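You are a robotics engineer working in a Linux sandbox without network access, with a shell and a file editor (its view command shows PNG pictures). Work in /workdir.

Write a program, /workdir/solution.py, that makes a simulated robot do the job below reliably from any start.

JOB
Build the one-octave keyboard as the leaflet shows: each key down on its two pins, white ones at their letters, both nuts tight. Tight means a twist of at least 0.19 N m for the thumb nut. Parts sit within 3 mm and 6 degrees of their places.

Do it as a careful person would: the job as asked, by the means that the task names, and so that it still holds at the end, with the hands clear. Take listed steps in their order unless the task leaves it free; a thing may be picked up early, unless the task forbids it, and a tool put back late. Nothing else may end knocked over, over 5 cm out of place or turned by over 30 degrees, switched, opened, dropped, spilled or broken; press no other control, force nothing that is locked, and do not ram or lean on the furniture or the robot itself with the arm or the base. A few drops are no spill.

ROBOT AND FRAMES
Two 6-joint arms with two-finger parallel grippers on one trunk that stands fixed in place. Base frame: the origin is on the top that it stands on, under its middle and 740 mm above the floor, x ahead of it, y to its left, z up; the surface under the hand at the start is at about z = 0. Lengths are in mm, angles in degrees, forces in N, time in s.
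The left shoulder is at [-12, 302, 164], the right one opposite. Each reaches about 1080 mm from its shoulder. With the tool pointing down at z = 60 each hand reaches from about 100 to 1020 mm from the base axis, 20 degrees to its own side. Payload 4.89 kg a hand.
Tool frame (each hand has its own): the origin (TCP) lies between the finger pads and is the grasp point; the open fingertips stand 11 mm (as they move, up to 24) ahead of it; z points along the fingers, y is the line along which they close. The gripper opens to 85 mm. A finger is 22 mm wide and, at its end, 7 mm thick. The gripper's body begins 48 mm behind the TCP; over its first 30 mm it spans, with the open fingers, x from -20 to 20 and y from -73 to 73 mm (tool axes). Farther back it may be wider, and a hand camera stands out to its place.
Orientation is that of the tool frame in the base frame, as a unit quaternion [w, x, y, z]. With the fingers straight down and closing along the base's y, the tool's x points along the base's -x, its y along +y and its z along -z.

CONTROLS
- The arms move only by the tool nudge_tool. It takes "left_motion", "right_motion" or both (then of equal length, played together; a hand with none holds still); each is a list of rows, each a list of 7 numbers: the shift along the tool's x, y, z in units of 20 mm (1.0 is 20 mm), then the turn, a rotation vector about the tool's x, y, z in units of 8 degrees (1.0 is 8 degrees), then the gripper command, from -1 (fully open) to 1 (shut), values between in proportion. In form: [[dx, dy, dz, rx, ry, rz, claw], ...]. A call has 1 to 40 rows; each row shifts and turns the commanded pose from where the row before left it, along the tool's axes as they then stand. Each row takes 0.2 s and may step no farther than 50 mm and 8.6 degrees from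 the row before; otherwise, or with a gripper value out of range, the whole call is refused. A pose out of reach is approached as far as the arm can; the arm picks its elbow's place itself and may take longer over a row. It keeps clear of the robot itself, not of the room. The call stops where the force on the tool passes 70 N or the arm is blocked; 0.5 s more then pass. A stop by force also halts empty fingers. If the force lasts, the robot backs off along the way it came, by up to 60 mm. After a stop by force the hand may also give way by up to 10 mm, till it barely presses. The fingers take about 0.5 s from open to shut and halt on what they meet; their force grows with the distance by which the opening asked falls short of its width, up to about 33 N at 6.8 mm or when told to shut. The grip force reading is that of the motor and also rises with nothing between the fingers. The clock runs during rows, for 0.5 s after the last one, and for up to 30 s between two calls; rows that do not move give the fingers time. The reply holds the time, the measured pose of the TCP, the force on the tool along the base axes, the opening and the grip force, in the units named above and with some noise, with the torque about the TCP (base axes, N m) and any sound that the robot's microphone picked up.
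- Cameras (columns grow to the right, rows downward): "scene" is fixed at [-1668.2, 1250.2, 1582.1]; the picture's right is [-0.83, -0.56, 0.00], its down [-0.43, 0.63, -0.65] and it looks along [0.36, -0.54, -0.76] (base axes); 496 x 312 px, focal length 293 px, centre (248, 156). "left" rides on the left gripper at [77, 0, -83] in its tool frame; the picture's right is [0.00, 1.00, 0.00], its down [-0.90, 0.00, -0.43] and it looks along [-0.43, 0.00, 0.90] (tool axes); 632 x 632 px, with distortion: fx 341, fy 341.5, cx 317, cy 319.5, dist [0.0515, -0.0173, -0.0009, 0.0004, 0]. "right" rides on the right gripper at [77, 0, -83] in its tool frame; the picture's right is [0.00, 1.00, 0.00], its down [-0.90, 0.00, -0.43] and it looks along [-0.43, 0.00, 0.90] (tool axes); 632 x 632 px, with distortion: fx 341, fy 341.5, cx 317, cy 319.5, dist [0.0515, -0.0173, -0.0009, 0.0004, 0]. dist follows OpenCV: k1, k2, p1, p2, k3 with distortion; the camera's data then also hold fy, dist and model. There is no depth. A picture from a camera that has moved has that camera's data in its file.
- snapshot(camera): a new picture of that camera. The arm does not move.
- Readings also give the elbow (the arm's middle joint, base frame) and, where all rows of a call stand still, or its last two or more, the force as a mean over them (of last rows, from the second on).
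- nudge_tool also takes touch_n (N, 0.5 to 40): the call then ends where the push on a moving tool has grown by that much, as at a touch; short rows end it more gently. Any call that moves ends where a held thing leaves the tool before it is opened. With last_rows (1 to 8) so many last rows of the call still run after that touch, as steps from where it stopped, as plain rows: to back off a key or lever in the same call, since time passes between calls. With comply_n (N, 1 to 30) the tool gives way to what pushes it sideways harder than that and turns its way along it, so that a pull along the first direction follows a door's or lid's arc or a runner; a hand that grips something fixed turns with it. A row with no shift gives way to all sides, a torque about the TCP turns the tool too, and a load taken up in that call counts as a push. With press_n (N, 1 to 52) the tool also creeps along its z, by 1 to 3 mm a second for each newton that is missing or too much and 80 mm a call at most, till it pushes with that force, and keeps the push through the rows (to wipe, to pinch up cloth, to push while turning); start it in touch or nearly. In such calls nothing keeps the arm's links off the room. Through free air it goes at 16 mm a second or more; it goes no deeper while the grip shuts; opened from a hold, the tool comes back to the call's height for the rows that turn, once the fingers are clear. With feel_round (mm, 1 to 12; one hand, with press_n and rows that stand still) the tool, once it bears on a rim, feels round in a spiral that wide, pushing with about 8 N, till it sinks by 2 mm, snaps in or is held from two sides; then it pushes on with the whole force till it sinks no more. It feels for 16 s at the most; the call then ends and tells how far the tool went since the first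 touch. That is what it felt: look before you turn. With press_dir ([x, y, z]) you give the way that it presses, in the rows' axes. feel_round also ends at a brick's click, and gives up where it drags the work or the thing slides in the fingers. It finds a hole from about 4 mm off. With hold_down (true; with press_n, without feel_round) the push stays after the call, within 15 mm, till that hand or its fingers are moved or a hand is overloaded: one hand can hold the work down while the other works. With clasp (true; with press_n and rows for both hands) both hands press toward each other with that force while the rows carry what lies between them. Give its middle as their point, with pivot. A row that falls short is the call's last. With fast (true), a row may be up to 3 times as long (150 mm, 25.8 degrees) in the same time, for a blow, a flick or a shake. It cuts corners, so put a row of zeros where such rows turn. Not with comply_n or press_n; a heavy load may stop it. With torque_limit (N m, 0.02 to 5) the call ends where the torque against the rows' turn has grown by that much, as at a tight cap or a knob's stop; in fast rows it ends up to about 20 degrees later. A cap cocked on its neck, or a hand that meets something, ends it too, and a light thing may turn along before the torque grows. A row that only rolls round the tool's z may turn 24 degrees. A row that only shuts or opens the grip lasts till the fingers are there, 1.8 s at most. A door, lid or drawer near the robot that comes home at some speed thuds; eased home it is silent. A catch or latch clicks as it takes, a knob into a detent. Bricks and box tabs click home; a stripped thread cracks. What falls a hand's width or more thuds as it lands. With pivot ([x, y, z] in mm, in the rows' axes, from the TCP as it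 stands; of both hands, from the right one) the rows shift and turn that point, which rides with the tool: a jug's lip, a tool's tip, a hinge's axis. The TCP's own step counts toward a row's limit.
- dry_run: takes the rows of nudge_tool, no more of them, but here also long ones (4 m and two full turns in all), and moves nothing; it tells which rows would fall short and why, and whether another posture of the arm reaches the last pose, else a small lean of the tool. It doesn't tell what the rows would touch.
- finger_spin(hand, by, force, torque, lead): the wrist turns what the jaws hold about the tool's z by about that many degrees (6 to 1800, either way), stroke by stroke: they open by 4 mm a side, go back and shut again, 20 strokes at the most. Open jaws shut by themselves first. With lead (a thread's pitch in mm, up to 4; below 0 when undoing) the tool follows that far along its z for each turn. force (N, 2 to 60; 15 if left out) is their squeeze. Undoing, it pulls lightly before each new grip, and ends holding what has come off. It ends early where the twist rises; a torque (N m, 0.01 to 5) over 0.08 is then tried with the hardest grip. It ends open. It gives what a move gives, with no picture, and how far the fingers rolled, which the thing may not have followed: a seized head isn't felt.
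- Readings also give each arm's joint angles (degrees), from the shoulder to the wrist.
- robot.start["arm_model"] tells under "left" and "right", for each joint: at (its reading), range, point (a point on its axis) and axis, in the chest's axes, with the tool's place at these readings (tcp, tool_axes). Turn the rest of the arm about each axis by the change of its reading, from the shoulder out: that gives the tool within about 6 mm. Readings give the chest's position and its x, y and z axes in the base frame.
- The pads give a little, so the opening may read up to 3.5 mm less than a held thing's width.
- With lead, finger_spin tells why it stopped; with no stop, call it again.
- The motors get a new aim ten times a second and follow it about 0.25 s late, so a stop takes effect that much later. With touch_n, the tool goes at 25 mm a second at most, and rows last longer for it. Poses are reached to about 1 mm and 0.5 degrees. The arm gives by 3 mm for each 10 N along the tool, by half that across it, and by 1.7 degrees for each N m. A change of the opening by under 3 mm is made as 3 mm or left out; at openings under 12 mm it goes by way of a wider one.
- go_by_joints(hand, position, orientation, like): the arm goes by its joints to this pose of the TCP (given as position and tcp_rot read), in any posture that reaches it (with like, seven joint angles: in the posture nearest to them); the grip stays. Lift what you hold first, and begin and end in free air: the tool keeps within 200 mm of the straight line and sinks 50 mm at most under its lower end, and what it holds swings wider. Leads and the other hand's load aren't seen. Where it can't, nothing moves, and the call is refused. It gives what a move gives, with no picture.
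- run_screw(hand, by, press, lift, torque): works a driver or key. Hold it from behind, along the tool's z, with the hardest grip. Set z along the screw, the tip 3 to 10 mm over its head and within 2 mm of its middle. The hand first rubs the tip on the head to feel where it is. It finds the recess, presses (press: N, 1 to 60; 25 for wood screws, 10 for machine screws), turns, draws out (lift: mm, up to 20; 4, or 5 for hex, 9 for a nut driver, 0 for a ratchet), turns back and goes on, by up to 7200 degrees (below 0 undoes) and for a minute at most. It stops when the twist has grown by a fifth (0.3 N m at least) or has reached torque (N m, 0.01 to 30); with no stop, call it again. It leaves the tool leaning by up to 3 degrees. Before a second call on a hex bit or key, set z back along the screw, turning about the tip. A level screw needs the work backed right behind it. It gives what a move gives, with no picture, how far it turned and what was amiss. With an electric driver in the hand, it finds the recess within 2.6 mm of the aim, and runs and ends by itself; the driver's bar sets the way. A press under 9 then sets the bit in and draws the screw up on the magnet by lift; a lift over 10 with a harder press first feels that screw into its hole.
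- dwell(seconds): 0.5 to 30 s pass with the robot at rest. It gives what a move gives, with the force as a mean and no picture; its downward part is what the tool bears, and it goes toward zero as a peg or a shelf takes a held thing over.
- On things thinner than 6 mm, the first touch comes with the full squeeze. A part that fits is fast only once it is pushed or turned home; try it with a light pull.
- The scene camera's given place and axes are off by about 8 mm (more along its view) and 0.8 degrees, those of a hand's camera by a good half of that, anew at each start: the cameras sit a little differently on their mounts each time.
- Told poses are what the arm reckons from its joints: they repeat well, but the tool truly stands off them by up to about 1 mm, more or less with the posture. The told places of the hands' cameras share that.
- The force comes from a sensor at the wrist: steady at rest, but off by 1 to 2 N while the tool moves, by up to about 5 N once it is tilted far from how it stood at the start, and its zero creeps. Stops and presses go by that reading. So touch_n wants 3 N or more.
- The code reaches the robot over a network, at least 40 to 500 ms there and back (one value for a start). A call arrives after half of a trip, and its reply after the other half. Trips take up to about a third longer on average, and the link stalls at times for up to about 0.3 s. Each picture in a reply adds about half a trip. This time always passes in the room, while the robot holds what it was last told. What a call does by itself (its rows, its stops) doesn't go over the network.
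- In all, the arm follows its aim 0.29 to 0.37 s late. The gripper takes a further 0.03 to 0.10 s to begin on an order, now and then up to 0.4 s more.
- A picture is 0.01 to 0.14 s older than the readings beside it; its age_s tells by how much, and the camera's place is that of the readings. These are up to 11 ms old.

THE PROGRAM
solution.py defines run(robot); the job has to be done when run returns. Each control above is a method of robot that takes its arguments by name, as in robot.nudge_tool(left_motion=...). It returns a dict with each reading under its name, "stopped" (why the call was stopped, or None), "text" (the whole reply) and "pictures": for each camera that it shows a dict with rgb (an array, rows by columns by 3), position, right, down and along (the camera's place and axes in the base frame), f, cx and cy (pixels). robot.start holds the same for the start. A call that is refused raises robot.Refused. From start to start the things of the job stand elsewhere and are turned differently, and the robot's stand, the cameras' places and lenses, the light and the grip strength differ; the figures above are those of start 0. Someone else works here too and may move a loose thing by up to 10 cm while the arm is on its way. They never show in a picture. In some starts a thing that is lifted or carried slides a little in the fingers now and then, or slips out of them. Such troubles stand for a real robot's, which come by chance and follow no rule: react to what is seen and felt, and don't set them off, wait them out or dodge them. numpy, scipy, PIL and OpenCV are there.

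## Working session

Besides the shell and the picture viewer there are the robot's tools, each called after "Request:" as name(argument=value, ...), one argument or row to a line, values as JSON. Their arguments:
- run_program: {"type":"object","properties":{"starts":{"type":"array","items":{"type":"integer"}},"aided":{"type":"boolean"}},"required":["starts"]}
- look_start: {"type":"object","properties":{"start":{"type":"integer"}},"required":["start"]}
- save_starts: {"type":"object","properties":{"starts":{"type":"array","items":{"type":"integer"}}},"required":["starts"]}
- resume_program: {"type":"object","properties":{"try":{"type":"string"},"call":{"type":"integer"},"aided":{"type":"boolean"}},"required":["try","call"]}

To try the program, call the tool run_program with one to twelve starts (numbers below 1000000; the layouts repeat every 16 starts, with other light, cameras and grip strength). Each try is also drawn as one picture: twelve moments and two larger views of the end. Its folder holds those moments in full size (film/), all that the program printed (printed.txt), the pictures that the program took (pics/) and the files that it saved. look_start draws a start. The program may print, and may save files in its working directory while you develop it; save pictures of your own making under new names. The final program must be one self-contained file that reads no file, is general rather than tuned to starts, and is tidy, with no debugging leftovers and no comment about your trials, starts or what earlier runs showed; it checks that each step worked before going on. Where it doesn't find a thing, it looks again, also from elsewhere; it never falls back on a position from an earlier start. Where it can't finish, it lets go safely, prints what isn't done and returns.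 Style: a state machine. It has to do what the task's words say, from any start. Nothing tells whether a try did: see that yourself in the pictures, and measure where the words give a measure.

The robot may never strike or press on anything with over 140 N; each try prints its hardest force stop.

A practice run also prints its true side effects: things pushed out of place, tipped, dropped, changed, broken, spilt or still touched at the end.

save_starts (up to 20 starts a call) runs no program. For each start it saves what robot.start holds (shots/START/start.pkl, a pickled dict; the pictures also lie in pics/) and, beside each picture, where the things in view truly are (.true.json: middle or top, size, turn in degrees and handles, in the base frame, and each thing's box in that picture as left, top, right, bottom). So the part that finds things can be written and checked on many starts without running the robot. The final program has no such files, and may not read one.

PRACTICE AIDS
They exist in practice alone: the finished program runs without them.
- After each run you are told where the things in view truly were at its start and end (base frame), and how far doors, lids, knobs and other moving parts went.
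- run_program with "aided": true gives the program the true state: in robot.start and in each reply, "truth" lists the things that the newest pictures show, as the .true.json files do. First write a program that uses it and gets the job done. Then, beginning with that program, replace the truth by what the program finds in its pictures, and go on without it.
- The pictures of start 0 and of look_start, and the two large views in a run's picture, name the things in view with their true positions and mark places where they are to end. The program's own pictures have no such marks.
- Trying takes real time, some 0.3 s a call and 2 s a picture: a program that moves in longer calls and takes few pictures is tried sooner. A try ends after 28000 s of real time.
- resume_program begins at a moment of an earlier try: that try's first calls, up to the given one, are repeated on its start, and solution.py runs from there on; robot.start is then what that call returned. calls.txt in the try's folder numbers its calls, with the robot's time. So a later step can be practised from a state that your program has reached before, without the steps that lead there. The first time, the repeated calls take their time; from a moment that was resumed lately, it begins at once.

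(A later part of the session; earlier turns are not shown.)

```bash
cd /workdir && wc -l src/*.py dev/*.py && cat src/a_base.py src/b_shapes.py
```

```text
    55 src/a_base.py
   213 src/b_shapes.py
   310 src/c_vision.py
   299 src/d_arm.py
   593 src/e_job.py
    52 dev/ba1.py
    42 dev/base.py
    29 dev/e1.py
    19 dev/e2.py
    23 dev/e3.py
    41 dev/e4.py
    27 dev/e5.py
    56 dev/geo.py
    78 dev/hook.py
    17 dev/m1.py
    25 dev/m2.py
    32 dev/m3.py
    45 dev/m4.py
    22 dev/mklay.py
    63 dev/mock.py
    37 dev/rt.py
    12 dev/show.py
    17 dev/t1.py
    18 dev/t2.py
    15 dev/t3.py
    11 dev/t4.py
     5 dev/t5.py
     6 dev/t6.py
     9 dev/t7.py
    11 dev/t8.py
    24 dev/t9.py
    19 dev/vt.py
    29 dev/x1.py
    55 dev/x_data.py
  2309 total
"""Builds the one-octave keyboard in the leaflet's order.

Lengths are in mm, angles in degrees, poses are 4 x 4 matrices in the base frame.
Parts are found by fitting the edges of their shapes to the hand cameras' pictures.
"""
import itertools
from functools import lru_cache

import cv2
import numpy as np
from scipy.ndimage import median_filter
from scipy.spatial.transform import Rotation

# ---------------------------------------------------------------- poses

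inv = np.linalg.inv
norm = np.linalg.norm


def pose(x=0.0, y=0.0, z=0.0, yaw=0.0, pitch=0.0, roll=0.0):
    (cy, cp, cr), (sy, sp, sr) = (f(np.radians([yaw, pitch, roll])) for f in (np.cos, np.sin))
    return np.array([[cy * cp, cy * sp * sr - sy * cr, cy * sp * cr + sy * sr, x],
                     [sy * cp, sy * sp * sr + cy * cr, sy * sp * cr - cy * sr, y],
                     [-sp, cp * sr, cp * cr, z],
                     [0.0, 0.0, 0.0, 1.0]])


def from_step(step):
    """The pose for six numbers: a shift and a rotation vector."""
    result = pose(*step[:3])
    result[:3, :3] = cv2.Rodrigues(np.radians(np.asarray(step[3:], float)))[0]
    return result


def to_step(matrix):
    return np.r_[matrix[:3, 3], Rotation.from_matrix(matrix[:3, :3]).as_rotvec(degrees=True)]


def apply(matrix, points):
    return np.asarray(points) @ matrix[:3, :3].T + matrix[:3, 3]


def wrap(angle):
    return (angle + 180.0) % 360.0 - 180.0


def yaw_of(matrix):
    return np.degrees(np.arctan2(-matrix[0, 1], matrix[1, 1]))


def apart(a, b):
    return norm(a[:3, 3] - b[:3, 3])


DOWN = pose(pitch=180.0)

# ---------------------------------------------------------------- shapes
# A shape's x runs along its length (a key's toward its tail), its origin lies on its underside.
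# An edge's tone weighs the logarithms of red, green and blue so that its inside comes out higher.

ANY, PALE, WHITER = (0, 0, 0), (0, 0, 1), (-1, 0, 1)
GREEN, RED, HOLE = (-1, 1, 0), (1, -1, 0), (-1, 0, 0)


def line(start, end, z, tone, foot=None, flare=0.0):
    """Edge points, inside on the left. With a foot: the outline of a wall from z down to there."""
    start, end = np.array(start, float), np.array(end, float)
    length = norm(end - start)
    count = max(4, int(length / 5))
    dx, dy = (end - start) / length
    return [(*(start + (end - start) * (i + 1) / (count + 1)), z, dy, -dx, z if foot is None else foot, flare, *tone)
            for i in range(count)]


def ring(x, y, z, radius, tone, foot=None):
    angles = np.linspace(0, 2 * np.pi, max(12, int(2 * radius)), endpoint=False)
    return [(x + radius * c, y + radius * s, z, c, s, z if foot is None else foot, 0.0, *tone)
            for c, s in zip(np.cos(angles), np.sin(angles))]


def sides(x0, x1, y0, y1, *look):
    return [line((x0, y0), (x1, y0), *look), line((x1, y1), (x0, y1), *look)]


def ends(x0, x1, y0, y1, *look):
    return [line((x0, y1), (x0, y0), *look), line((x1, y0), (x1, y1), *look)]


def outline(*args):
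    return sides(*args) + ends(*args)


def placed_boxes(boxes, place):
    """Boxes after a move that turns them by right angles."""
    corners = apply(place, boxes.reshape(-1, 3, 2).transpose(0, 2, 1))
    return np.sort(corners, axis=1).transpose(0, 2, 1).reshape(-1, 6)


def box_gaps(boxes, points):
    """The distances of points from some boxes, below zero inside them."""
    beyond = np.maximum(boxes[:, ::2] - points[:, None], points[:, None] - boxes[:, 1::2])
    return (norm(beyond.clip(0), axis=2) + beyond.max(2).clip(max=0)).min(1)


class Shape:
    """Boxes (x0, x1, y0, y1, z0, z1) that fill a thing, its edges in groups, and its dark spots."""

    def __init__(self, kind, boxes, groups, spots=(), width=0.0, height=0.0):
        self.kind, self.boxes, self.spots = kind, np.array(boxes, float), np.array(spots, float)
        self.width, self.height = width, height     # where the fingers take it
        self.opening = round(width + (13 if kind == "nut" else 9))
        self.roll, self.turn = 0, np.eye(4)     # how it lies, and the move from upright to that
        self.groups = [np.array(group, float) for group in groups]
        rows = np.vstack(groups)
        self.points, self.tone = rows[:, :3], rows[:, 7:]
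        self.outward = np.c_[rows[:, 3:5], np.zeros(len(rows))]
        self.feet = np.c_[rows[:, :2] + rows[:, 3:5] * rows[:, 6:7], rows[:, 5]]
        self.group = np.repeat(np.arange(len(groups)), [len(group) for group in groups])
        self.sharp_edges = [i for i, group in enumerate(self.groups) if not np.ptp(group[:, 3]) and not group[0, 6]]
        self.low, self.high = self.boxes[:, ::2].min(0), self.boxes[:, 1::2].max(0)
        self.middle = (self.low + self.high) / 2
        self.hull = np.array([(x, y, z) for x0, x1, y0, y1, z0, z1 in self.boxes
                              for x in np.linspace(x0, x1, 2 + int((x1 - x0) / 25))
                              for y in (y0, y1) for z in (z0, z1)])


NOTES = tuple("CDEFGAB")
KEYS = (*NOTES, "sharp")
HEAD_Y = {note: (3 - i) * 23.5 for i, note in enumerate(NOTES)}
TAIL_Y = dict(zip(NOTES, (75.2, 47.0, 18.8, 5.04, -21.82, -48.68, -75.54)))
SHARP_Y = (61.1, 32.9, -8.39, -35.25, -62.11)
DISC_HUE = dict(zip(NOTES, (0, 27, 52, 140, 215, 275, 330)))
DISC_X, WHITE_PIN_X, SHARP_PIN_X, STUD_X, STUD_Y, PEG_X = -118.0, -110.0, -68.0, 30.0, 100.0, 105.0
PRESS_AT = {**{note: (-115, 95) for note in NOTES}, "sharp": (-60, 95),
            "felt rail": (-75, 75), "stop rail": (-75, 75), "nut": (0,)}
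BOARD_Z, KEY_Z, PIN_Z, POST_Z, STUD_Z, PEG_Z, RAIL_Z = 16.0, 30.0, 56.0, 52.0, 77.0, 36.0, 66.0


def key_tail(half):
    return sides(0, 125, -half, half, 16, PALE) + [line((125, -half), (125, half), 16, PALE), ring(0, 0, 16, 2.35, HOLE)]


def white_key(note):
    half = 6.45 if note in "CDE" else 6.1
    right, left = (HEAD_Y[note] - TAIL_Y[note] + side * 11.15 for side in (-1, 1))
    return Shape(
        note, [(-137, -85, right, left, 0, 18), (-85, -10, -half, half, 0, 18), (-10, 125, -half, half, 0, 16)],
        sides(-137, -85, right, left, 18, PALE) + sides(-85, -10, -half, half, 18, PALE) + key_tail(half)
        + [line((-10, -half), (-10, half), 18, WHITER), line((-137, left), (-137, right), 18, PALE)],
        [(0, 0, 16)], 2 * half, 16)


def sharp_key():
    return Shape(
        "sharp", [(-83, 125, -5.85, 5.85, 0, 16), (-79, -11, -4.5, 4.5, 16, 29)],
        sides(-79, -11, -4.5, 4.5, 29, ANY, 16, 1.3) + ends(-78.7, -10.7, -4.3, 4.3, 29, ANY) + key_tail(5.85),
        [(0, 0, 16)], 11.7, 16)


def any_key():
    """A key of which only the tail has been seen."""
    return Shape("key", [(-83, 125, -6.1, 6.1, 0, 16)], key_tail(6.1), [(0, 0, 16)])


def felt_rail():
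    return Shape(
        "felt rail", [(-106, 106, -9, 9, 0, 11), (-86, 86, -9, 9, 11, 14)],
        outline(-86, 86, -8.85, 8.85, 13.5, GREEN) + ends(-106, 106, -9, 9, 11, PALE)
        + [ring(x, 0, 11, 3.6, HOLE) for x in (-96, 96)],
        [(96, 0, 11)], 18.0, 14)


def stop_rail():
    return Shape(
        "stop rail", [(-114, 114, -11, 11, 0, 14)],
        outline(-114, 114, -11, 11, 14, RED, 0) + [ring(x, 0, 14, 3.65, HOLE) for x in (-100, 100)],
        [(100, 0, 14)], 22.0, 14)


def thumb_nut():
    rim = ring(0, 0, 13, 12.7, ANY)
    return Shape("nut", [(-12, 12, -12, 12, 0, 13)],
                 [rim[i:i + 7] for i in range(0, len(rim), 7)] + [ring(0, 0, 13, 3.1, HOLE)], [(0, 0, 13)], 25.1, 13)


def key_frame():
    pins = [(WHITE_PIN_X, y) for y in HEAD_Y.values()] + [(SHARP_PIN_X, y) for y in SHARP_Y]
    boxes = [(-164.3, 134, -117.3, 117.3, 0, BOARD_Z), (-2.6, 2.6, -87.6, 87.6, BOARD_Z, KEY_Z),
             (-1.8, 1.8, -78, 78, KEY_Z, PIN_Z)] + [(x - 1.8, x + 1.8, y - 1.8, y + 1.8, 20, 38) for x, y in pins]
    groups = outline(*boxes[0][:4], BOARD_Z, ANY, 0) + outline(*boxes[1][:4], KEY_Z, PALE, BOARD_Z)
    groups += [ring(-151, y, BOARD_Z, 8, ANY) for y in HEAD_Y.values()]
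    groups += [ring(x, y, 19.6, 6.05, GREEN, BOARD_Z) for x, y in pins]
    for side in (-1, 1):
        post = (14.1, 45.9, *sorted((88.3 * side, 114 * side)))
        groups += outline(*post, POST_Z, ANY)
        boxes += [(*post, BOARD_Z, POST_Z),
                  (STUD_X - 3, STUD_X + 3, STUD_Y * side - 3, STUD_Y * side + 3, POST_Z, STUD_Z),
                  (PEG_X - 3, PEG_X + 3, 96 * side - 3, 96 * side + 3, BOARD_Z, PEG_Z)]
    return Shape("frame", boxes, groups, [(*pins[i], 20) for i in (1, 5, 9)])


SHAPES = {shape.kind: shape for shape in (*map(white_key, NOTES), any_key(), sharp_key(), felt_rail(), stop_rail(),
                                          thumb_nut(), key_frame())}


def assembly(seats):
    """The shape of the frame with the parts of these seats on it."""
    boxes, groups = list(SHAPES["frame"].boxes), list(SHAPES["frame"].groups)
    for seat in seats:
        boxes += list(placed_boxes(seat.shape.boxes, seat.pose))
        groups += [np.c_[apply(seat.pose, group[:, :3]), group[:, 3:5] @ seat.pose[:2, :2].T,
                         group[:, 5] + seat.pose[2, 3], group[:, 6:]] for group in seat.shape.groups]
    return Shape("frame", boxes, groups)


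@lru_cache(maxsize=None)
def rolled(kind, roll):
    """The shape of a key or rail that has rolled about its length by a multiple of 90 degrees."""
    upright = SHAPES[kind]
    if roll == 0:
        return upright
    width, height = (upright.width, upright.height)[::1 if roll == 180 else -1]
    turn = pose(z=height / 2, roll=roll) @ pose(z=-upright.height / 2)
    boxes, groups = placed_boxes(upright.boxes, turn), []
    for x0, x1, y0, y1, z0, z1 in boxes:
        for group in map(np.array, outline(x0, x1, y0, y1, z1, ANY)):
            beside = group[:, :3] + np.c_[group[:, 3:5], np.full(len(group), -2.5)]
            groups += [edge for edge in [group[box_gaps(boxes, beside) > 0]] if len(edge)]
    shape = Shape(kind, boxes, groups, (), width, height)
    shape.roll, shape.turn = roll, turn
    return shape


class Thing:
    def __init__(self, shape, place, aloft=False):
        self.shape, self.pose = shape, place
        self.aloft = aloft     # off the table, so that what lies behind it may be paler than it

    @property
    def kind(self):
        return self.shape.kind

    @property
    def middle(self):
        return apply(self.pose, self.shape.middle)

    @property
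    def astray(self):
        """Whether it lies otherwise than upright on the table."""
        return self.shape.roll != 0 or self.pose[2, 3] > 0.5 or self.pose[2, 2] < 0.9999

    def gaps(self, points):
        return box_gaps(self.shape.boxes, apply(inv(self.pose), points))


def fingertip(opening):
    """How far the fingertips stand ahead of the TCP."""
    return np.sqrt(57.5 ** 2 - (opening / 2 - 5.5) ** 2) - 33.0


@lru_cache(maxsize=None)
def finger_slices(opening):
    """Cross sections of the finger on the tool's +y side, four corners each, from its tip up."""
    half, tip = opening / 2, fingertip(opening)
    slices = [(tip, 11, half, half + 7.5), (tip - 18, 11, half, half + 9), (tip - 37, 12, half, half + 17),
              (tip - 42, 19, half + 1, half + 22), (tip - 51, 20, half + 2, half + 32),
              (-48, 12, 10, max(52, half + 32)), (-48.1, 11, 0, max(52, half + 32)), (-66, 30, 0, max(63, half + 32))]
    return np.array([[(x, y, z) for x in (-wide, wide) for y in (inner, outer)] for z, wide, inner, outer in slices])
```

```bash
cd /workdir && cat src/c_vision.py
```

```text
# ---------------------------------------------------------------- vision

# How freely a fit may shift and turn a thing.
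ON_TABLE = (30, 30, 0.01, 0.01, 0.01, 10)
NUDGED = (2, 2, 0.01, 0.01, 0.01, 0.5)
IN_HAND = (2, 1.5, 0.01, 0.01, 0.01, 0.3)
NUT_IN_HAND = (0.1, 0.3, 3, 0.01, 0.01, 0.01)
SEATED = (1.5, 1.5, 8, 1, 4, 1)


def sample(image, pixels):
    flat = np.asarray(pixels, np.float32).reshape(-1, pixels.shape[-2], 2)
    values = cv2.remap(image, flat, None, cv2.INTER_LINEAR, borderMode=cv2.BORDER_REPLICATE)
    return values.reshape(pixels.shape[:-1] + image.shape[2:])


class View:
    """A hand camera's picture, freed of distortion. The mount corrects the camera's told place."""

    def __init__(self, picture, tool, opening, mount):
        self.lens = np.array([[picture["f"], 0, picture["cx"]],
                              [0, picture.get("fy", picture["f"]), picture["cy"]], [0, 0, 1.0]])
        raw = np.asarray(picture["rgb"], np.float32)
        size = raw.shape[1::-1]
        maps = cv2.initUndistortRectifyMap(self.lens, np.array(picture.get("dist", [0] * 5), float), None,
                                           self.lens, size, cv2.CV_32FC1)
        self.rgb = cv2.GaussianBlur(cv2.remap(raw, *maps, cv2.INTER_CUBIC), (0, 0), 0.6).clip(0, 255)
        self.log = np.log(self.rgb + 10)
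        self.told = pose(*picture["position"])
        self.told[:3, :3] = Rotation.from_matrix(np.c_[picture["right"], picture["down"], picture["along"]]).as_matrix()
        self.tool, self.mount = tool, mount
        covered = cv2.remap(np.zeros(raw.shape[:2], np.uint8), *maps, cv2.INTER_NEAREST, borderValue=1)
        slices = finger_slices(round(opening))
        for side, pair in itertools.product((1, -1), zip(slices, slices[1:])):
            pixels = self.project(apply(tool, np.vstack(pair) * (1, side, 1)))
            cv2.fillConvexPoly(covered, cv2.convexHull(pixels.round().astype(np.int32)), 1)
        self.free = 1.0 - cv2.dilate(covered, np.ones((7, 7))).astype(np.float32)
        self.free[[0, -1]] = self.free[:, [0, -1]] = 0

    @property
    def camera(self):
        return self.told @ self.mount

    def project(self, points):
        local = apply(inv(self.camera), points)
        return local[..., :2] / np.maximum(local[..., 2:], 1.0) * self.lens.diagonal()[:2] + self.lens[:2, 2]

    def on_level(self, pixels, z):
        """The points at height z that these pixels show."""
        camera = self.camera
        rays = np.c_[pixels, np.ones(len(pixels))] @ (camera[:3, :3] @ inv(self.lens)).T
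        return camera[:3, 3] + rays * ((z - camera[2, 3]) / np.minimum(rays[:, 2], -0.05))[:, None]

    def shows(self, points, things=()):
        """Which points are in the picture, with neither the fingers nor these things before them."""
        seen = sample(self.free, self.project(points)) > 0.99
        for thing in things:
            to_thing = inv(thing.pose)
            eye = apply(to_thing, self.camera[:3, 3])
            rays = apply(to_thing, points) - eye + 1e-9
            cuts = (thing.shape.boxes.reshape(-1, 3, 2) - eye[:, None]) / rays[:, None, :, None]
            enter, leave = cuts.min(3).max(2), cuts.max(3).min(2)
            seen &= ~((enter < leave) & (enter < 1 - 2.0 / norm(rays, axis=1, keepdims=True))).any(1)
        return seen


class Match:
    """Where a picture has edges within reach (pixels) of those of a thing."""

    def __init__(self, view, thing, others, reach):
        shape, self.view = thing.shape, view
        eye = apply(inv(thing.pose), view.camera[:3, 3])
        top, foot = (((p - eye) * shape.outward).sum(1) / (eye[2] - p[:, 2]) for p in (shape.points, shape.feet))
        points = np.where((foot > top)[:, None], shape.feet, shape.points)
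        seen = view.shows(apply(thing.pose, points + 0.8 * shape.outward), [thing, *others])
        self.points, self.group, self.share = points[seen], shape.group[seen], seen.mean()
        if not seen.any():
            self.found, self.offset = np.zeros(0, bool), np.zeros(0)
            return
        outward, tone = shape.outward[seen], shape.tone[seen]
        if thing.aloft:
            tone = tone * (tone != PALE).any(1, keepdims=True)
        pixels = view.project(apply(thing.pose, self.points))
        along = view.project(apply(thing.pose, self.points + 0.1 * np.cross((0, 0, 1), outward))) - pixels
        along /= norm(along, axis=1, keepdims=True)
        self.normal = np.c_[-along[:, 1], along[:, 0]]
        steps = np.arange(-reach - 2, reach + 2.01, 0.5)
        across = pixels[:, None] + self.normal[:, None] * steps[:, None]
        colours = sum(sample(view.rgb, across + k * along[:, None]) for k in (-0.8, 0, 0.8)) / 3
        inner, outer, steps = colours[:, :-4], colours[:, 4:], steps[2:-2]
        change = np.log((inner + 10) / (outer + 10))
        signed = (change * tone[:, None]).sum(2)
        right_way = np.where(tone.any(1)[:, None], signed, norm(change, axis=2) / 2) > 0.04
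        strength = norm(inner - outer, axis=2) * right_way * (sample(view.free, across[:, 2:-2]) > 0.5)
        best = np.argmax(strength * np.exp(-0.7 * (steps / reach) ** 2), axis=1)
        peak = strength[np.arange(len(best)), best]
        weight = (strength - 0.6 * peak[:, None]).clip(0) * (abs(steps - steps[best, None]) <= 1.5)
        self.offset = (weight * steps).sum(1) / np.maximum(weight.sum(1), 1e-6)
        self.pixels = pixels + self.normal * self.offset[:, None]
        self.found = peak > 6

    def equations(self, place):
        """The misfits in pixels, and how they change with a step of the thing and of the mount."""
        view, points, normal = self.view, self.points[self.found], self.normal[self.found]
        relative = inv(view.camera) @ place
        local = apply(relative, points)
        misfit = ((view.project(apply(place, points)) - self.pixels[self.found]) * normal).sum(1)
        slope = normal * view.lens.diagonal()[:2] / local[:, 2:]
        slope = np.c_[slope, -(slope * local[:, :2]).sum(1) / local[:, 2]]
        turned = slope @ relative[:3, :3]
        return misfit, np.c_[turned, np.radians(np.cross(points, turned)), -slope, -np.radians(np.cross(local, slope))]


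def fit(views, thing, others=(), freedom=ON_TABLE, reaches=(6, 4, 2.5, 2), calibrate=False):
    """Moves a thing onto its edges in the views; with calibrate, their camera's mount as well."""
    start, mount = thing.pose, views[0].mount
    prior = np.r_[freedom, (8, 8, 10, 1, 1, 1) if calibrate else np.full(6, 1e-4)] ** -2.0
    for reach in reaches:
        matches = [m for m in (Match(view, thing, others, reach) for view in views) if m.found.any()]
        for _ in range(4 if matches else 0):
            misfit, slopes = (np.concatenate(part) for part in zip(*(m.equations(thing.pose) for m in matches)))
            weighted = slopes.T / (1 + (misfit / max(0.5, reach / 3)) ** 2) ** 2
            moved = np.r_[to_step(inv(start) @ thing.pose), to_step(mount) * calibrate]
            step = -np.linalg.solve(weighted @ slopes + np.diag(prior), weighted @ misfit + prior * moved)
            thing.pose = thing.pose @ from_step(step[:6])
            if calibrate:
                mount[:] = mount @ from_step(step[6:])
    return support(views, thing, others)


def support(views, thing, others=()):
    """How well a thing's edges show where it is thought to be (0 to 1), and the share of them in view."""
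    matches = [Match(view, thing, others, 2.5) for view in views]
    group = np.concatenate([m.group for m in matches])
    hit = np.concatenate([m.found & (abs(m.offset) < 1.3) for m in matches])
    count = np.bincount(group, minlength=1)
    if count.max() < 3:
        return 0.0, 0.0
    rates = np.bincount(group, hit)[count >= 3] / count[count >= 3]
    return (rates.mean() + hit.mean()) / 2, max(m.share for m in matches)


def is_steady(view, part, play):
    """Whether the straight edges of a held part all show within play (pixels) of where they are thought to be."""
    match = Match(view, part, (), play)
    near = match.found & (abs(match.offset) < play - 0.2)
    groups = [group for group in part.shape.sharp_edges if (match.group == group).sum() >= 3]
    log("  steady", np.array([near[match.group == group].mean() for group in groups]), np.array([np.median(match.offset[match.group == group]) for group in groups]))
    return all(near[match.group == group].mean() >= 0.5 for group in groups)


def table_edge(view, side, known, things):
    """How far the table's wood is seen to go on to one side, from a distance that is known."""
    distances = np.arange(known - 40, known + 500, 2.0)
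    points = np.array([[(view.camera[0, 3] + x, side * y, 0) for x in range(-60, 161, 10)] for y in distances])
    seen = view.shows(points.reshape(-1, 3), things).reshape(points.shape[:2])
    count = np.argmin(np.r_[seen.sum(1) >= 6, False])
    if count < 30:
        return known
    warmth = sample(view.log, view.project(points[:count])) @ (1, 0, -1)
    warmth = median_filter([np.median(row[shown]) for row, shown in zip(warmth, seen)], 21, mode="nearest")
    warmth = np.maximum.accumulate(warmth[::-1])[::-1]
    steps = np.flatnonzero(warmth[:-8] - warmth[8:] > 0.2)
    return max(known, distances[steps[0]] + 14 if len(steps) else distances[count - 1] - 20)


def dark_spots(view, radius, count):
    """Pixels of round dark spots of about this radius (mm), the plainest first."""
    sigma = max(1.0, 0.75 * radius * view.lens[0, 0] / (view.camera[2, 3] - 15))
    smooth = cv2.GaussianBlur(view.log, (0, 0), sigma)
    xx, yy, xy = (cv2.Sobel(smooth, cv2.CV_32F, *order) / 4 for order in ((2, 0), (0, 2), (1, 1)))
    depth = ((xx + yy) / 2 - np.hypot((xx - yy) / 2, xy)).max(2) * sigma ** 2 * view.free
    rows, columns = np.nonzero((depth > 0.025) & (depth == cv2.dilate(depth, np.ones((7, 7)))))
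    return np.c_[columns, rows][np.argsort(-depth[rows, columns])[:count]].astype(float)


def guesses(view, kind, pixels, least):
    """Poses of a kind of thing that put one of its dark spots at a pixel and match the picture, best first."""
    shape = SHAPES[kind]
    keep = np.flatnonzero(shape.tone.any(1) & (shape.tone != HOLE).any(1))
    keep = keep[::1 + len(keep) // 70]
    probes = np.vstack([shape.points[keep] + s * 3 * shape.outward[keep] for s in (-1, 1)])
    yaws = np.arange(0, 360, 1.5)
    result = []
    for spot in shape.spots:
        turned = np.array([apply(pose(yaw=yaw), probes - spot) for yaw in yaws])
        for point in view.on_level(pixels, spot[2]):
            where = view.project(turned + point)
            colour, free = sample(view.log, where), sample(view.free, where)
            change = ((colour[:, :len(keep)] - colour[:, len(keep):]) * shape.tone[keep]).sum(2)
            seen = free[:, :len(keep)] * free[:, len(keep):]
            score = ((change / 0.15).clip(-1, 1) * seen).sum(1) / np.maximum(seen.sum(1), 0.6 * len(keep))
            for turn in (0, 180):
                best = np.argmax(score * (abs(wrap(yaws - yaws[score.argmax()] - turn)) < 5))
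                if score[best] > least:
                    result.append((score[best], pose(*point, yaws[best]) @ pose(*-spot)))
    return [place for _, place in sorted(result, key=lambda pair: -pair[0])]


def colours(view, place, rows):
    """The logarithms of the colours at these points of a thing; not numbers where they are hidden."""
    points = apply(place, np.array(rows)[:, :3])
    seen = view.shows(points)
    return sample(view.log, view.project(points))[seen] if seen.mean() > 0.25 else np.full((1, 3), np.nan)


def looks_like_nut(view, place):
    top, around = (colours(view, place, ring(0, 0, 13, radius, ANY)) for radius in (8, 19))
    return top[:, 0].std() < 0.12 and norm(np.median(top, 0) - np.median(around, 0)) > 0.1


def kind_of_key(view, place):
    """The note of the key whose tail has this pose, "sharp", "key" if that can't be seen, None if it is no key."""
    tail, neck, cap = (np.median(colours(view, place, line((x0, 0), (x1, 0), z, ANY)), 0)
                       for x0, x1, z in ((5, 120, 16), (-60, -15, 18), (-60, -15, 27)))
    if cap[0] < tail[0] - 1.0 and neck[0] < tail[0] - 1.0:
        return "sharp"
    if min(neck @ (1, 0, -1), cap @ (1, 0, -1)) > tail @ (1, 0, -1) - 0.05 and cap[0] > tail[0] - 0.5:
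        return None
    if not view.shows(apply(place, [(x, y, 18) for x in (-126, -95) for y in (-12, 12)])).all():
        return "key"
    costs = {}
    for note in NOTES:
        disc, ivory = (np.exp(colours(view, place, ring(x, HEAD_Y[note] - TAIL_Y[note], 18, radius, ANY)))
                       for x, radius in ((DISC_X, 6), (DISC_X + 20, 5)))
        hue, saturation, _ = cv2.cvtColor(np.float32([[disc.mean(0) / np.median(ivory, 0)]]), cv2.COLOR_RGB2HSV)[0, 0]
        match = Match(view, Thing(SHAPES[note], place), (), 2.5)
        head = (match.found & (abs(match.offset) < 1.5))[match.group < 2]
        if len(head) > 5 and np.log(np.median(ivory, 0)) @ (1, 0, -1) < tail @ (1, 0, -1) - 0.05 and saturation > 0.08:
            costs[note] = abs(wrap(hue - DISC_HUE[note])) / 25 + 2.5 * (1 - head.mean())
    if costs and min(costs.values()) < 2.0:
        return min(costs, key=costs.get)
    return "sharp" if support([view], Thing(SHAPES["sharp"], place))[0] > 0.75 and cap[0] < tail[0] else "key"


def find_frame(view):
    """The key frame as one picture shows it, and how well."""
    best, best_quality = None, 0.0
    for place in guesses(view, "frame", dark_spots(view, 5, 25), 0.4)[:14]:
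        frame = Thing(SHAPES["frame"], place)
        quality, share = fit([view], frame, freedom=(30, 30, 8, 1, 1, 10), reaches=(10, 6, 4, 2.5, 2))
        if share > 0.55 and quality > best_quality:
            best, best_quality = Thing(frame.shape, pose(*frame.pose[:2, 3], 0, yaw_of(frame.pose))), quality
    return best, best_quality


def overlap(a, b):
    """Whether two things claim the same place."""
    return any((two.gaps(apply(one.pose, (one.shape.boxes[:, ::2] + one.shape.boxes[:, 1::2]) / 2)) < 1).any()
               for one, two in ((a, b), (b, a)))


def find_parts(view, others):
    """The parts that lie upright on the table."""
    pixels = dark_spots(view, 2.8, 60)
    found = []
    for kind in ("key", "felt rail", "stop rail", "nut"):
        if kind == "nut":
            places = [pose(*point[:2]) for point in view.on_level(pixels, 13)]
            places = [place for place in places if looks_like_nut(view, place)]
        else:
            places = guesses(view, kind, pixels, 0.55)
        for place in places[:24]:
            part = Thing(SHAPES[kind], place)
            if fit([view], part, others, reaches=(4, 2.5))[0] < 0.6:
                continue
            if kind == "key":
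                part.shape = SHAPES.get(kind_of_key(view, part.pose))
            if part.shape is None or (kind == "nut" and not looks_like_nut(view, part.pose)):
                continue
            quality, share = fit([view], part, others, reaches=(2.5, 2))
            if quality > (0.9 if kind == "nut" else 0.7) and share > 0.45:
                found.append((quality + 0.2 * share - 0.2 * (part.kind == "key"), part))
    parts = []
    for _, part in sorted(found, key=lambda pair: -pair[0]):
        if not any(overlap(part, other) for other in [*parts, *others]):
            parts.append(part)
    return parts


def quick_scores(views, shape, places):
    """How well a shape's edges show in the views, for many poses at once."""
    keep = np.arange(len(shape.points))[::1 + len(shape.points) // 80]
    probes = np.vstack([shape.points[keep] + side * 2.5 * shape.outward[keep] for side in (-1, 1)])
    tone, scores = shape.tone[keep], []
    for batch in np.array_split(np.float32(places), 1 + len(places) // 2000):
        points = np.float32(probes) @ batch[:, :3, :3].transpose(0, 2, 1) + batch[:, None, :3, 3]
        total = count = 0
        for view in views:
            where = view.project(points)
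            colour, free = sample(view.log, where), sample(view.free, where)
            change = colour[:, :len(keep)] - colour[:, len(keep):]
            change = np.where(tone.any(1), (change * tone).sum(2), norm(change, axis=2) / 2)
            seen = free[:, :len(keep)] * free[:, len(keep):]
            total, count = total + ((change / 0.15).clip(-1, 1) * seen).sum(1), count + seen.sum(1)
        scores.append(total / np.maximum(count, 0.6 * len(keep) * len(views)))
    return np.concatenate(scores)


def find_near(views, thing):
    """A thing that has been moved over the table by up to 120 mm."""
    shifts = np.arange(-120, 121, 4.0)
    places = np.array([thing.pose @ pose(x, y, 0, yaw) for x in shifts for y in shifts for yaw in range(-24, 25, 3)])
    found = [Thing(thing.shape, place) for place in places[np.argsort(-quick_scores(views[:1], thing.shape, places))[:12]]]
    return max(found, key=lambda candidate: fit(views, candidate, reaches=(8, 5, 3, 2))[0])


def find_stray(views, kind, others, hints):
    return None
```

```bash
cd /workdir && cat src/d_arm.py
```

```text
# ---------------------------------------------------------------- arms

CARRY_Z = 105.0      # hands and loads travel with their lowest point this high, over the studs and nuts
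LOOK_OPENING = 30.0
HAND_BODY = np.array([(x, y, z) for x, wide, z in ((100, 30, -62), (100, 30, -115), (-68, 30, -62), (-68, 30, -115),
                                                   (0, 63, -110)) for y in (-wide, wide)])


class Trouble(Exception):
    """A step did not work as meant."""


@lru_cache(maxsize=None)
def hand_points(opening):
    slices = finger_slices(opening)
    finger = np.vstack([a + (b - a) * t for a, b in zip(slices, slices[1:]) for t in (0, 0.33, 0.67)] + [slices[-1]])
    tip = np.vstack([slices[0], (slices[0, ::2] + slices[0, 1::2]) / 2])
    finger = np.vstack([finger, finger[finger[:, 0] > 0] * (0, 1, 1), tip, tip * (0.5, 1, 1), tip[-1:] * (0, 1, 1)])
    return np.vstack([finger, finger * (1, -1, 1), HAND_BODY])


def raised(place, by):
    return pose(z=by) @ place


class Arm:
    def __init__(self, rig, name):
        self.rig, self.name = rig, name
        self.side = 1 if name == "left" else -1
        self.base = np.add(rig.readings["arm_model"][name]["point"][0], rig.readings["chest position"])
        self.mount = np.eye(4)
        self.opening = min(self.width, 85.0)
        self.aim = self.tool     # the commanded pose, as far as it is known
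        self.load = None     # the held thing, with its pose in the tool frame

    @property
    def tool(self):
        w, x, y, z = self.rig.readings[self.name + "_tcp_rot"]
        result = pose(*self.rig.readings[self.name + "_position"])
        result[:3, :3] = Rotation.from_quat([x, y, z, w]).as_matrix()
        return result

    @property
    def width(self):
        return self.rig.readings[self.name + "_gripper_width"]

    def posture(self, tool):
        """The links as balls (x, y, z, radius) and the wrist's turn for a tool pose; None if out of reach."""
        wrist = apply(tool, (0, 0, -242))
        out = (wrist - self.base)[:2]
        if norm(out) < 160:
            return None
        heading = np.arctan2(out[1], out[0]) + self.side * np.arcsin(134 / norm(out))
        radial, up = np.array([np.cos(heading), np.sin(heading), 0]), np.array([0, 0, 1.0])
        inward = self.side * np.array([radial[1], -radial[0], 0])
        ahead = self.side * np.cross(inward, tool[:3, 2])
        ahead /= norm(ahead)
        forearm_end = wrist - 100 * ahead - 127 * inward
        reach = np.array([radial, up]) @ (forearm_end - self.base)
        span = norm(reach)
        if not 150 < span < 800:
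            return None
        rise = np.arctan2(reach[1], reach[0]) + np.arccos((425 ** 2 + span ** 2 - 392 ** 2) / (2 * 425 * span))
        elbow = self.base + 425 * (np.cos(rise) * radial + np.sin(rise) * up)
        shoulder = self.base + 138 * inward
        links = [(self.base - 130 * up, self.base, 75, 3), (self.base, shoulder, 62, 3),
                 (shoulder, elbow + 138 * inward, 58, 7), (elbow + 7 * inward, elbow, 88, 1),
                 (elbow, forearm_end, 50, 6), (forearm_end, forearm_end, 69, 1), (forearm_end, wrist, 45, 3),
                 (wrist, apply(tool, (0, 0, -110)), 50, 3)]
        balls = np.array([(*(a + (b - a) * i / max(count - 1, 1)), radius) for a, b, radius, count in links
                          for i in range(count)])
        roll = np.degrees(np.arctan2(np.cross(ahead, tool[:3, 0]) @ tool[:3, 2], -ahead @ tool[:3, 0]))
        return balls, np.degrees(heading), roll

    def points(self, tool, load=None):
        """Points on the hand and its load."""
        local = hand_points(round(load.shape.width if load else self.opening))
        return apply(tool, np.vstack([local, apply(load.pose, load.shape.hull)]) if load else local)

    def lifted(self, tool, load=None):
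        """This pose, raised as far as needed for travel."""
        return raised(tool, max(0.0, CARRY_Z - self.points(tool, load)[:, 2].min()))

    @property
    def claw(self):
        return float(np.clip(1 - self.opening / 42.5, -1, 1))

    def row(self, here, there):
        return [*map(float, to_step(inv(here) @ there) / (20, 20, 20, 8, 8, 8)), self.claw]

    def rows(self, path, step):
        """Rows of nudge_tool through the poses of a path; None in it stands for a short halt."""
        rows, here = [], self.aim
        for goal in path:
            if goal is None:
                rows += [self.row(here, here)] * 2
                continue
            whole = to_step(inv(here) @ goal)
            count = int(max(norm(whole[:3]) / step, norm(whole[3:]) / 8.4)) + 1
            poses = [here @ from_step(whole * i / count) for i in range(count + 1)]
            rows += [self.row(*pair) for pair in zip(poses, poses[1:])]
            here = goal
        return rows

    def nudge(self, rows, **options):
        return self.rig.call("nudge_tool", **{self.name + "_motion": rows}, **options)["stopped"]

    def move(self, *path, step=None, **options):
        """Follows a path. Returns False if a touch that was asked for ended it."""
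        rows = self.rows(path, step or (36.0 if self.load else 48.0))
        for first in range(0, len(rows), 40):
            stopped = self.nudge(rows[first:first + 40], **options)
            if stopped or (self.load and not self.holds()):
                log("stopped:", stopped)
                self.aim = self.tool
                if "touch_n" in options and self.holds() == bool(self.load):
                    return False
                raise Trouble(f"the {self.name} arm was stopped or has lost its load")
        goal = [goal for goal in path if goal is not None][-1]
        miss = to_step(inv(goal) @ self.tool)
        short = norm(miss[:3]) > 6 or norm(miss[3:]) > 3
        self.aim = goal @ from_step(miss * (1 if short else 0.5))
        if short:
            raise Trouble(f"the {self.name} arm fell short")
        return True

    def rub(self, shifts, force, **options):
        """Presses along the tool while it makes these shifts across it."""
        stopped = self.nudge([[x / 20, y / 20, 0, 0, 0, 0, self.claw] for x, y in shifts], press_n=force, **options)
        log("rub", stopped, self.tool[:3, 3], self.rig.readings["text"][-200:] if options else "")
        self.aim = self.tool

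    def back_off(self, distance):
        self.move(self.aim @ pose(z=-distance), step=20)

    def settle(self, goal):
        """Comes down onto a pose as closely as the joints allow."""
        for _ in range(3):
            self.move(raised(goal, 5), goal)
            miss = to_step(inv(goal) @ self.tool)
            log("  miss", miss)
            if norm(miss[:2]) < 0.55 and norm(miss[3:]) < 0.3:
                return

    def set_opening(self, opening):
        self.opening = opening
        self.nudge([self.row(self.aim, self.aim)])

    def holds(self):
        return self.load is not None and -4 < self.width - self.load.shape.width < 3

    def grasp(self, shape, grip):
        self.set_opening(0)
        self.load = Thing(shape, inv(grip))
        log("width", self.width)
        if not self.holds():
            self.let_go()
            raise Trouble("the fingers did not close on the part")

    def let_go(self):
        load, self.load = self.load, None
        self.set_opening(load.shape.opening)

    @property
    def carried(self):
        return Thing(self.load.shape, self.tool @ self.load.pose, aloft=True)

    def can_follow(self, path):
        """Asks the robot whether it reaches all of a path."""
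        poses = [goal for goal in path if goal is not None]
        poses = [self.aim] + poses[::-1][::1 + len(poses) // 40][::-1]
        try:
            reply = self.rig.robot.dry_run(**{self.name + "_motion": [self.row(*pair) for pair in zip(poses, poses[1:])]})
        except self.rig.robot.Refused:
            return False
        if "short" in reply["text"]: log("dry", len(poses), reply["text"][:300])
        return "short" not in reply["text"]

    def look(self):
        picture = self.rig.robot.snapshot(camera=self.name)["pictures"][self.name]
        return View(picture, self.tool, self.width, self.mount)


class Rig:
    """The robot with its newest readings, and what keeps its arms clear of the room."""

    MAST = np.array([(-60, 0, z, 65) for z in range(0, 800, 80)] + [(0, 0, 20, 55)], float)

    def __init__(self, robot):
        self.robot, self.readings = robot, robot.start
        self.arms = [Arm(self, "right"), Arm(self, "left")]
        # How far the table is known to reach to each side; a wall may stand just beyond.
        self.edge = {arm.side: max(abs(arm.base[1]) + 160, *(arm.side * balls[:, 1] + balls[:, 3] + 10))
                     for arm in self.arms for balls in [arm.posture(arm.tool)[0][6:]]}

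    def call(self, control, **arguments):
        self.readings = getattr(self.robot, control)(**arguments)
        return self.readings

    def other(self, arm):
        return self.arms[arm is self.arms[0]]

    @staticmethod
    def parking(arm):
        return pose(arm.base[0] + 355, arm.base[1] + 6 * arm.side, 500) @ DOWN

    def gaps(self, arm, tool, load=None, idle=None):
        """Two clearances of a tool pose: from walls and the arm's limits, and from the robot and the leaflet."""
        posture = arm.posture(tool)
        if posture is None:
            return -100.0, -100.0
        balls, _, roll = posture
        points = arm.points(tool, load)
        body = np.vstack([balls[6:], np.c_[points, np.zeros(len(points))]])
        walls = min((edge + 16 - side * body[:, 1] - body[:, 3]).min() for side, edge in self.edge.items())
        other = self.other(arm)
        near = np.vstack([self.MAST, balls[:10], other.posture(self.parking(other) if idle is None else idle)[0]])
        robot = (norm(points[:, None] - near[:, :3], axis=2) - near[:, 3]).min()
        leaflet = np.maximum(0.79 * (500 + 0.78 * points[:, 2] - points[:, 0]), points[:, 2] - 270).min()
        return min(walls, 3 * (174 - abs(roll)), leaflet + 50), min(robot, leaflet)

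    def strain(self, arm, tool, load=None, idle=None):
        """Zero for a pose that is well clear, over 1000 for one that must not be taken."""
        hard, soft = self.gaps(arm, tool, load, idle)
        return 1000 * max(0, 6 - hard) + max(0, 25 - hard) + 0.05 * max(0, 20 - soft) ** 2

    def route(self, arm, start, goal, load=None, idle=None):
        """The easiest way between two poses at travel height, and its strain."""
        postures = [arm.posture(end) for end in (start, goal)]
        if None in postures:
            return [goal], np.inf
        yaw = yaw_of(start)
        turn = sum(postures[1][1:]) - sum(postures[0][1:])
        turn += wrap(yaw_of(goal) - yaw - turn)
        lean, last_lean = (pose(yaw=-yaw_of(end)) @ pose(*-end[:3, 3]) @ end for end in (start, goal))
        tilt = to_step(inv(lean) @ last_lean)

        def through(*corners):
            path, strain = [], 0.0
            for a, b in zip(corners, corners[1:]):
                count = int(max(norm(b[:3] - a[:3]) / 45, abs(b[3] - a[3]) * (abs(turn) + norm(tilt)) / 8)) + 1
                for x, y, z, share in np.linspace(a, b, count + 1)[1:]:
                    path.append(pose(x, y, z, yaw + share * turn) @ lean @ from_step(share * tilt))
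                    strain += self.strain(arm, path[-1], load, idle) + 1
                    if strain > best[1]:
                        return best
                path.append(None)
            return path[:-1], strain

        first, last = np.r_[start[:3, 3], 0], np.r_[goal[:3, 3], 1]
        best = None, np.inf
        best = through(first, last)
        if best[1] > len(best[0]) + 10:
            for x, y, (a, b) in itertools.product((340, 410, 270, 480), np.linspace(first[1], last[1], 3),
                                                  ((0, 1), (0, 0), (1, 1), (0.5, 0.5))):
                via = x, y, (first[2] + last[2]) / 2
                best = through(first, np.r_[via, a], *([np.r_[via, b]] if a != b else []), last)
        return best

    def way(self, arm, here, goal, load=None, idle=None):
        """The path of an arm between two poses: up to travel height, across, and down."""
        start, over = (arm.lifted(end, load) for end in (here, goal))
        path, strain = self.route(arm, start, over, load, idle)
        if strain > 1000 + 3 * self.strain(arm, start, load, idle):
            raise Trouble(f"the {arm.name} arm has no free way")
        up = [start, None] if apart(start, here) > 3 else []
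        return up + path + ([None, goal] if apart(over, goal) > 0.1 else [])

    def park(self, arm):
        spot = self.parking(arm)
        if apart(arm.tool, spot) > 10:
            here = arm.lifted(arm.tool, arm.load)
            high = raised(here, max(0.0, 330 - here[2, 3])) if here[0, 3] > 480 else here
            if apart(high, arm.tool) > 3:
                arm.move(high)
            arm.move(*self.way(arm, arm.aim, spot, arm.load, self.other(arm).tool))

    def travel(self, arm, goal):
        self.park(self.other(arm))
        arm.move(*self.way(arm, arm.aim, goal, arm.load))

    def look_around(self, x, y, z, offsets=((0, 0),), arms=None):
        """Pictures from some offsets round this place, or round the nearest one that a hand comes to with ease."""
        best, least = None, np.inf
        shifts = sorted(itertools.product(range(-100, 101, 25), range(-250, 251, 25)), key=norm)
        for (dx, dy), arm in itertools.product(shifts, arms or self.arms):
            tools = [pose(x + dx + ahead, y + dy + left, z) @ DOWN for ahead, left in offsets]
            cost = 0.5 * np.hypot(dx, dy) + 0.05 * norm((x, y, z) - arm.base) + 0.04 * apart(arm.tool, tools[0])
            if cost < least:
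                cost += max(self.strain(arm, tool) for tool in tools)
            if cost < least:
                best, least = (arm, tools), cost
        arm, tools = best
        arm.opening, views = LOOK_OPENING, []
        for tool in tools:
            self.travel(arm, tool)
            views.append(arm.look())
        return views
```

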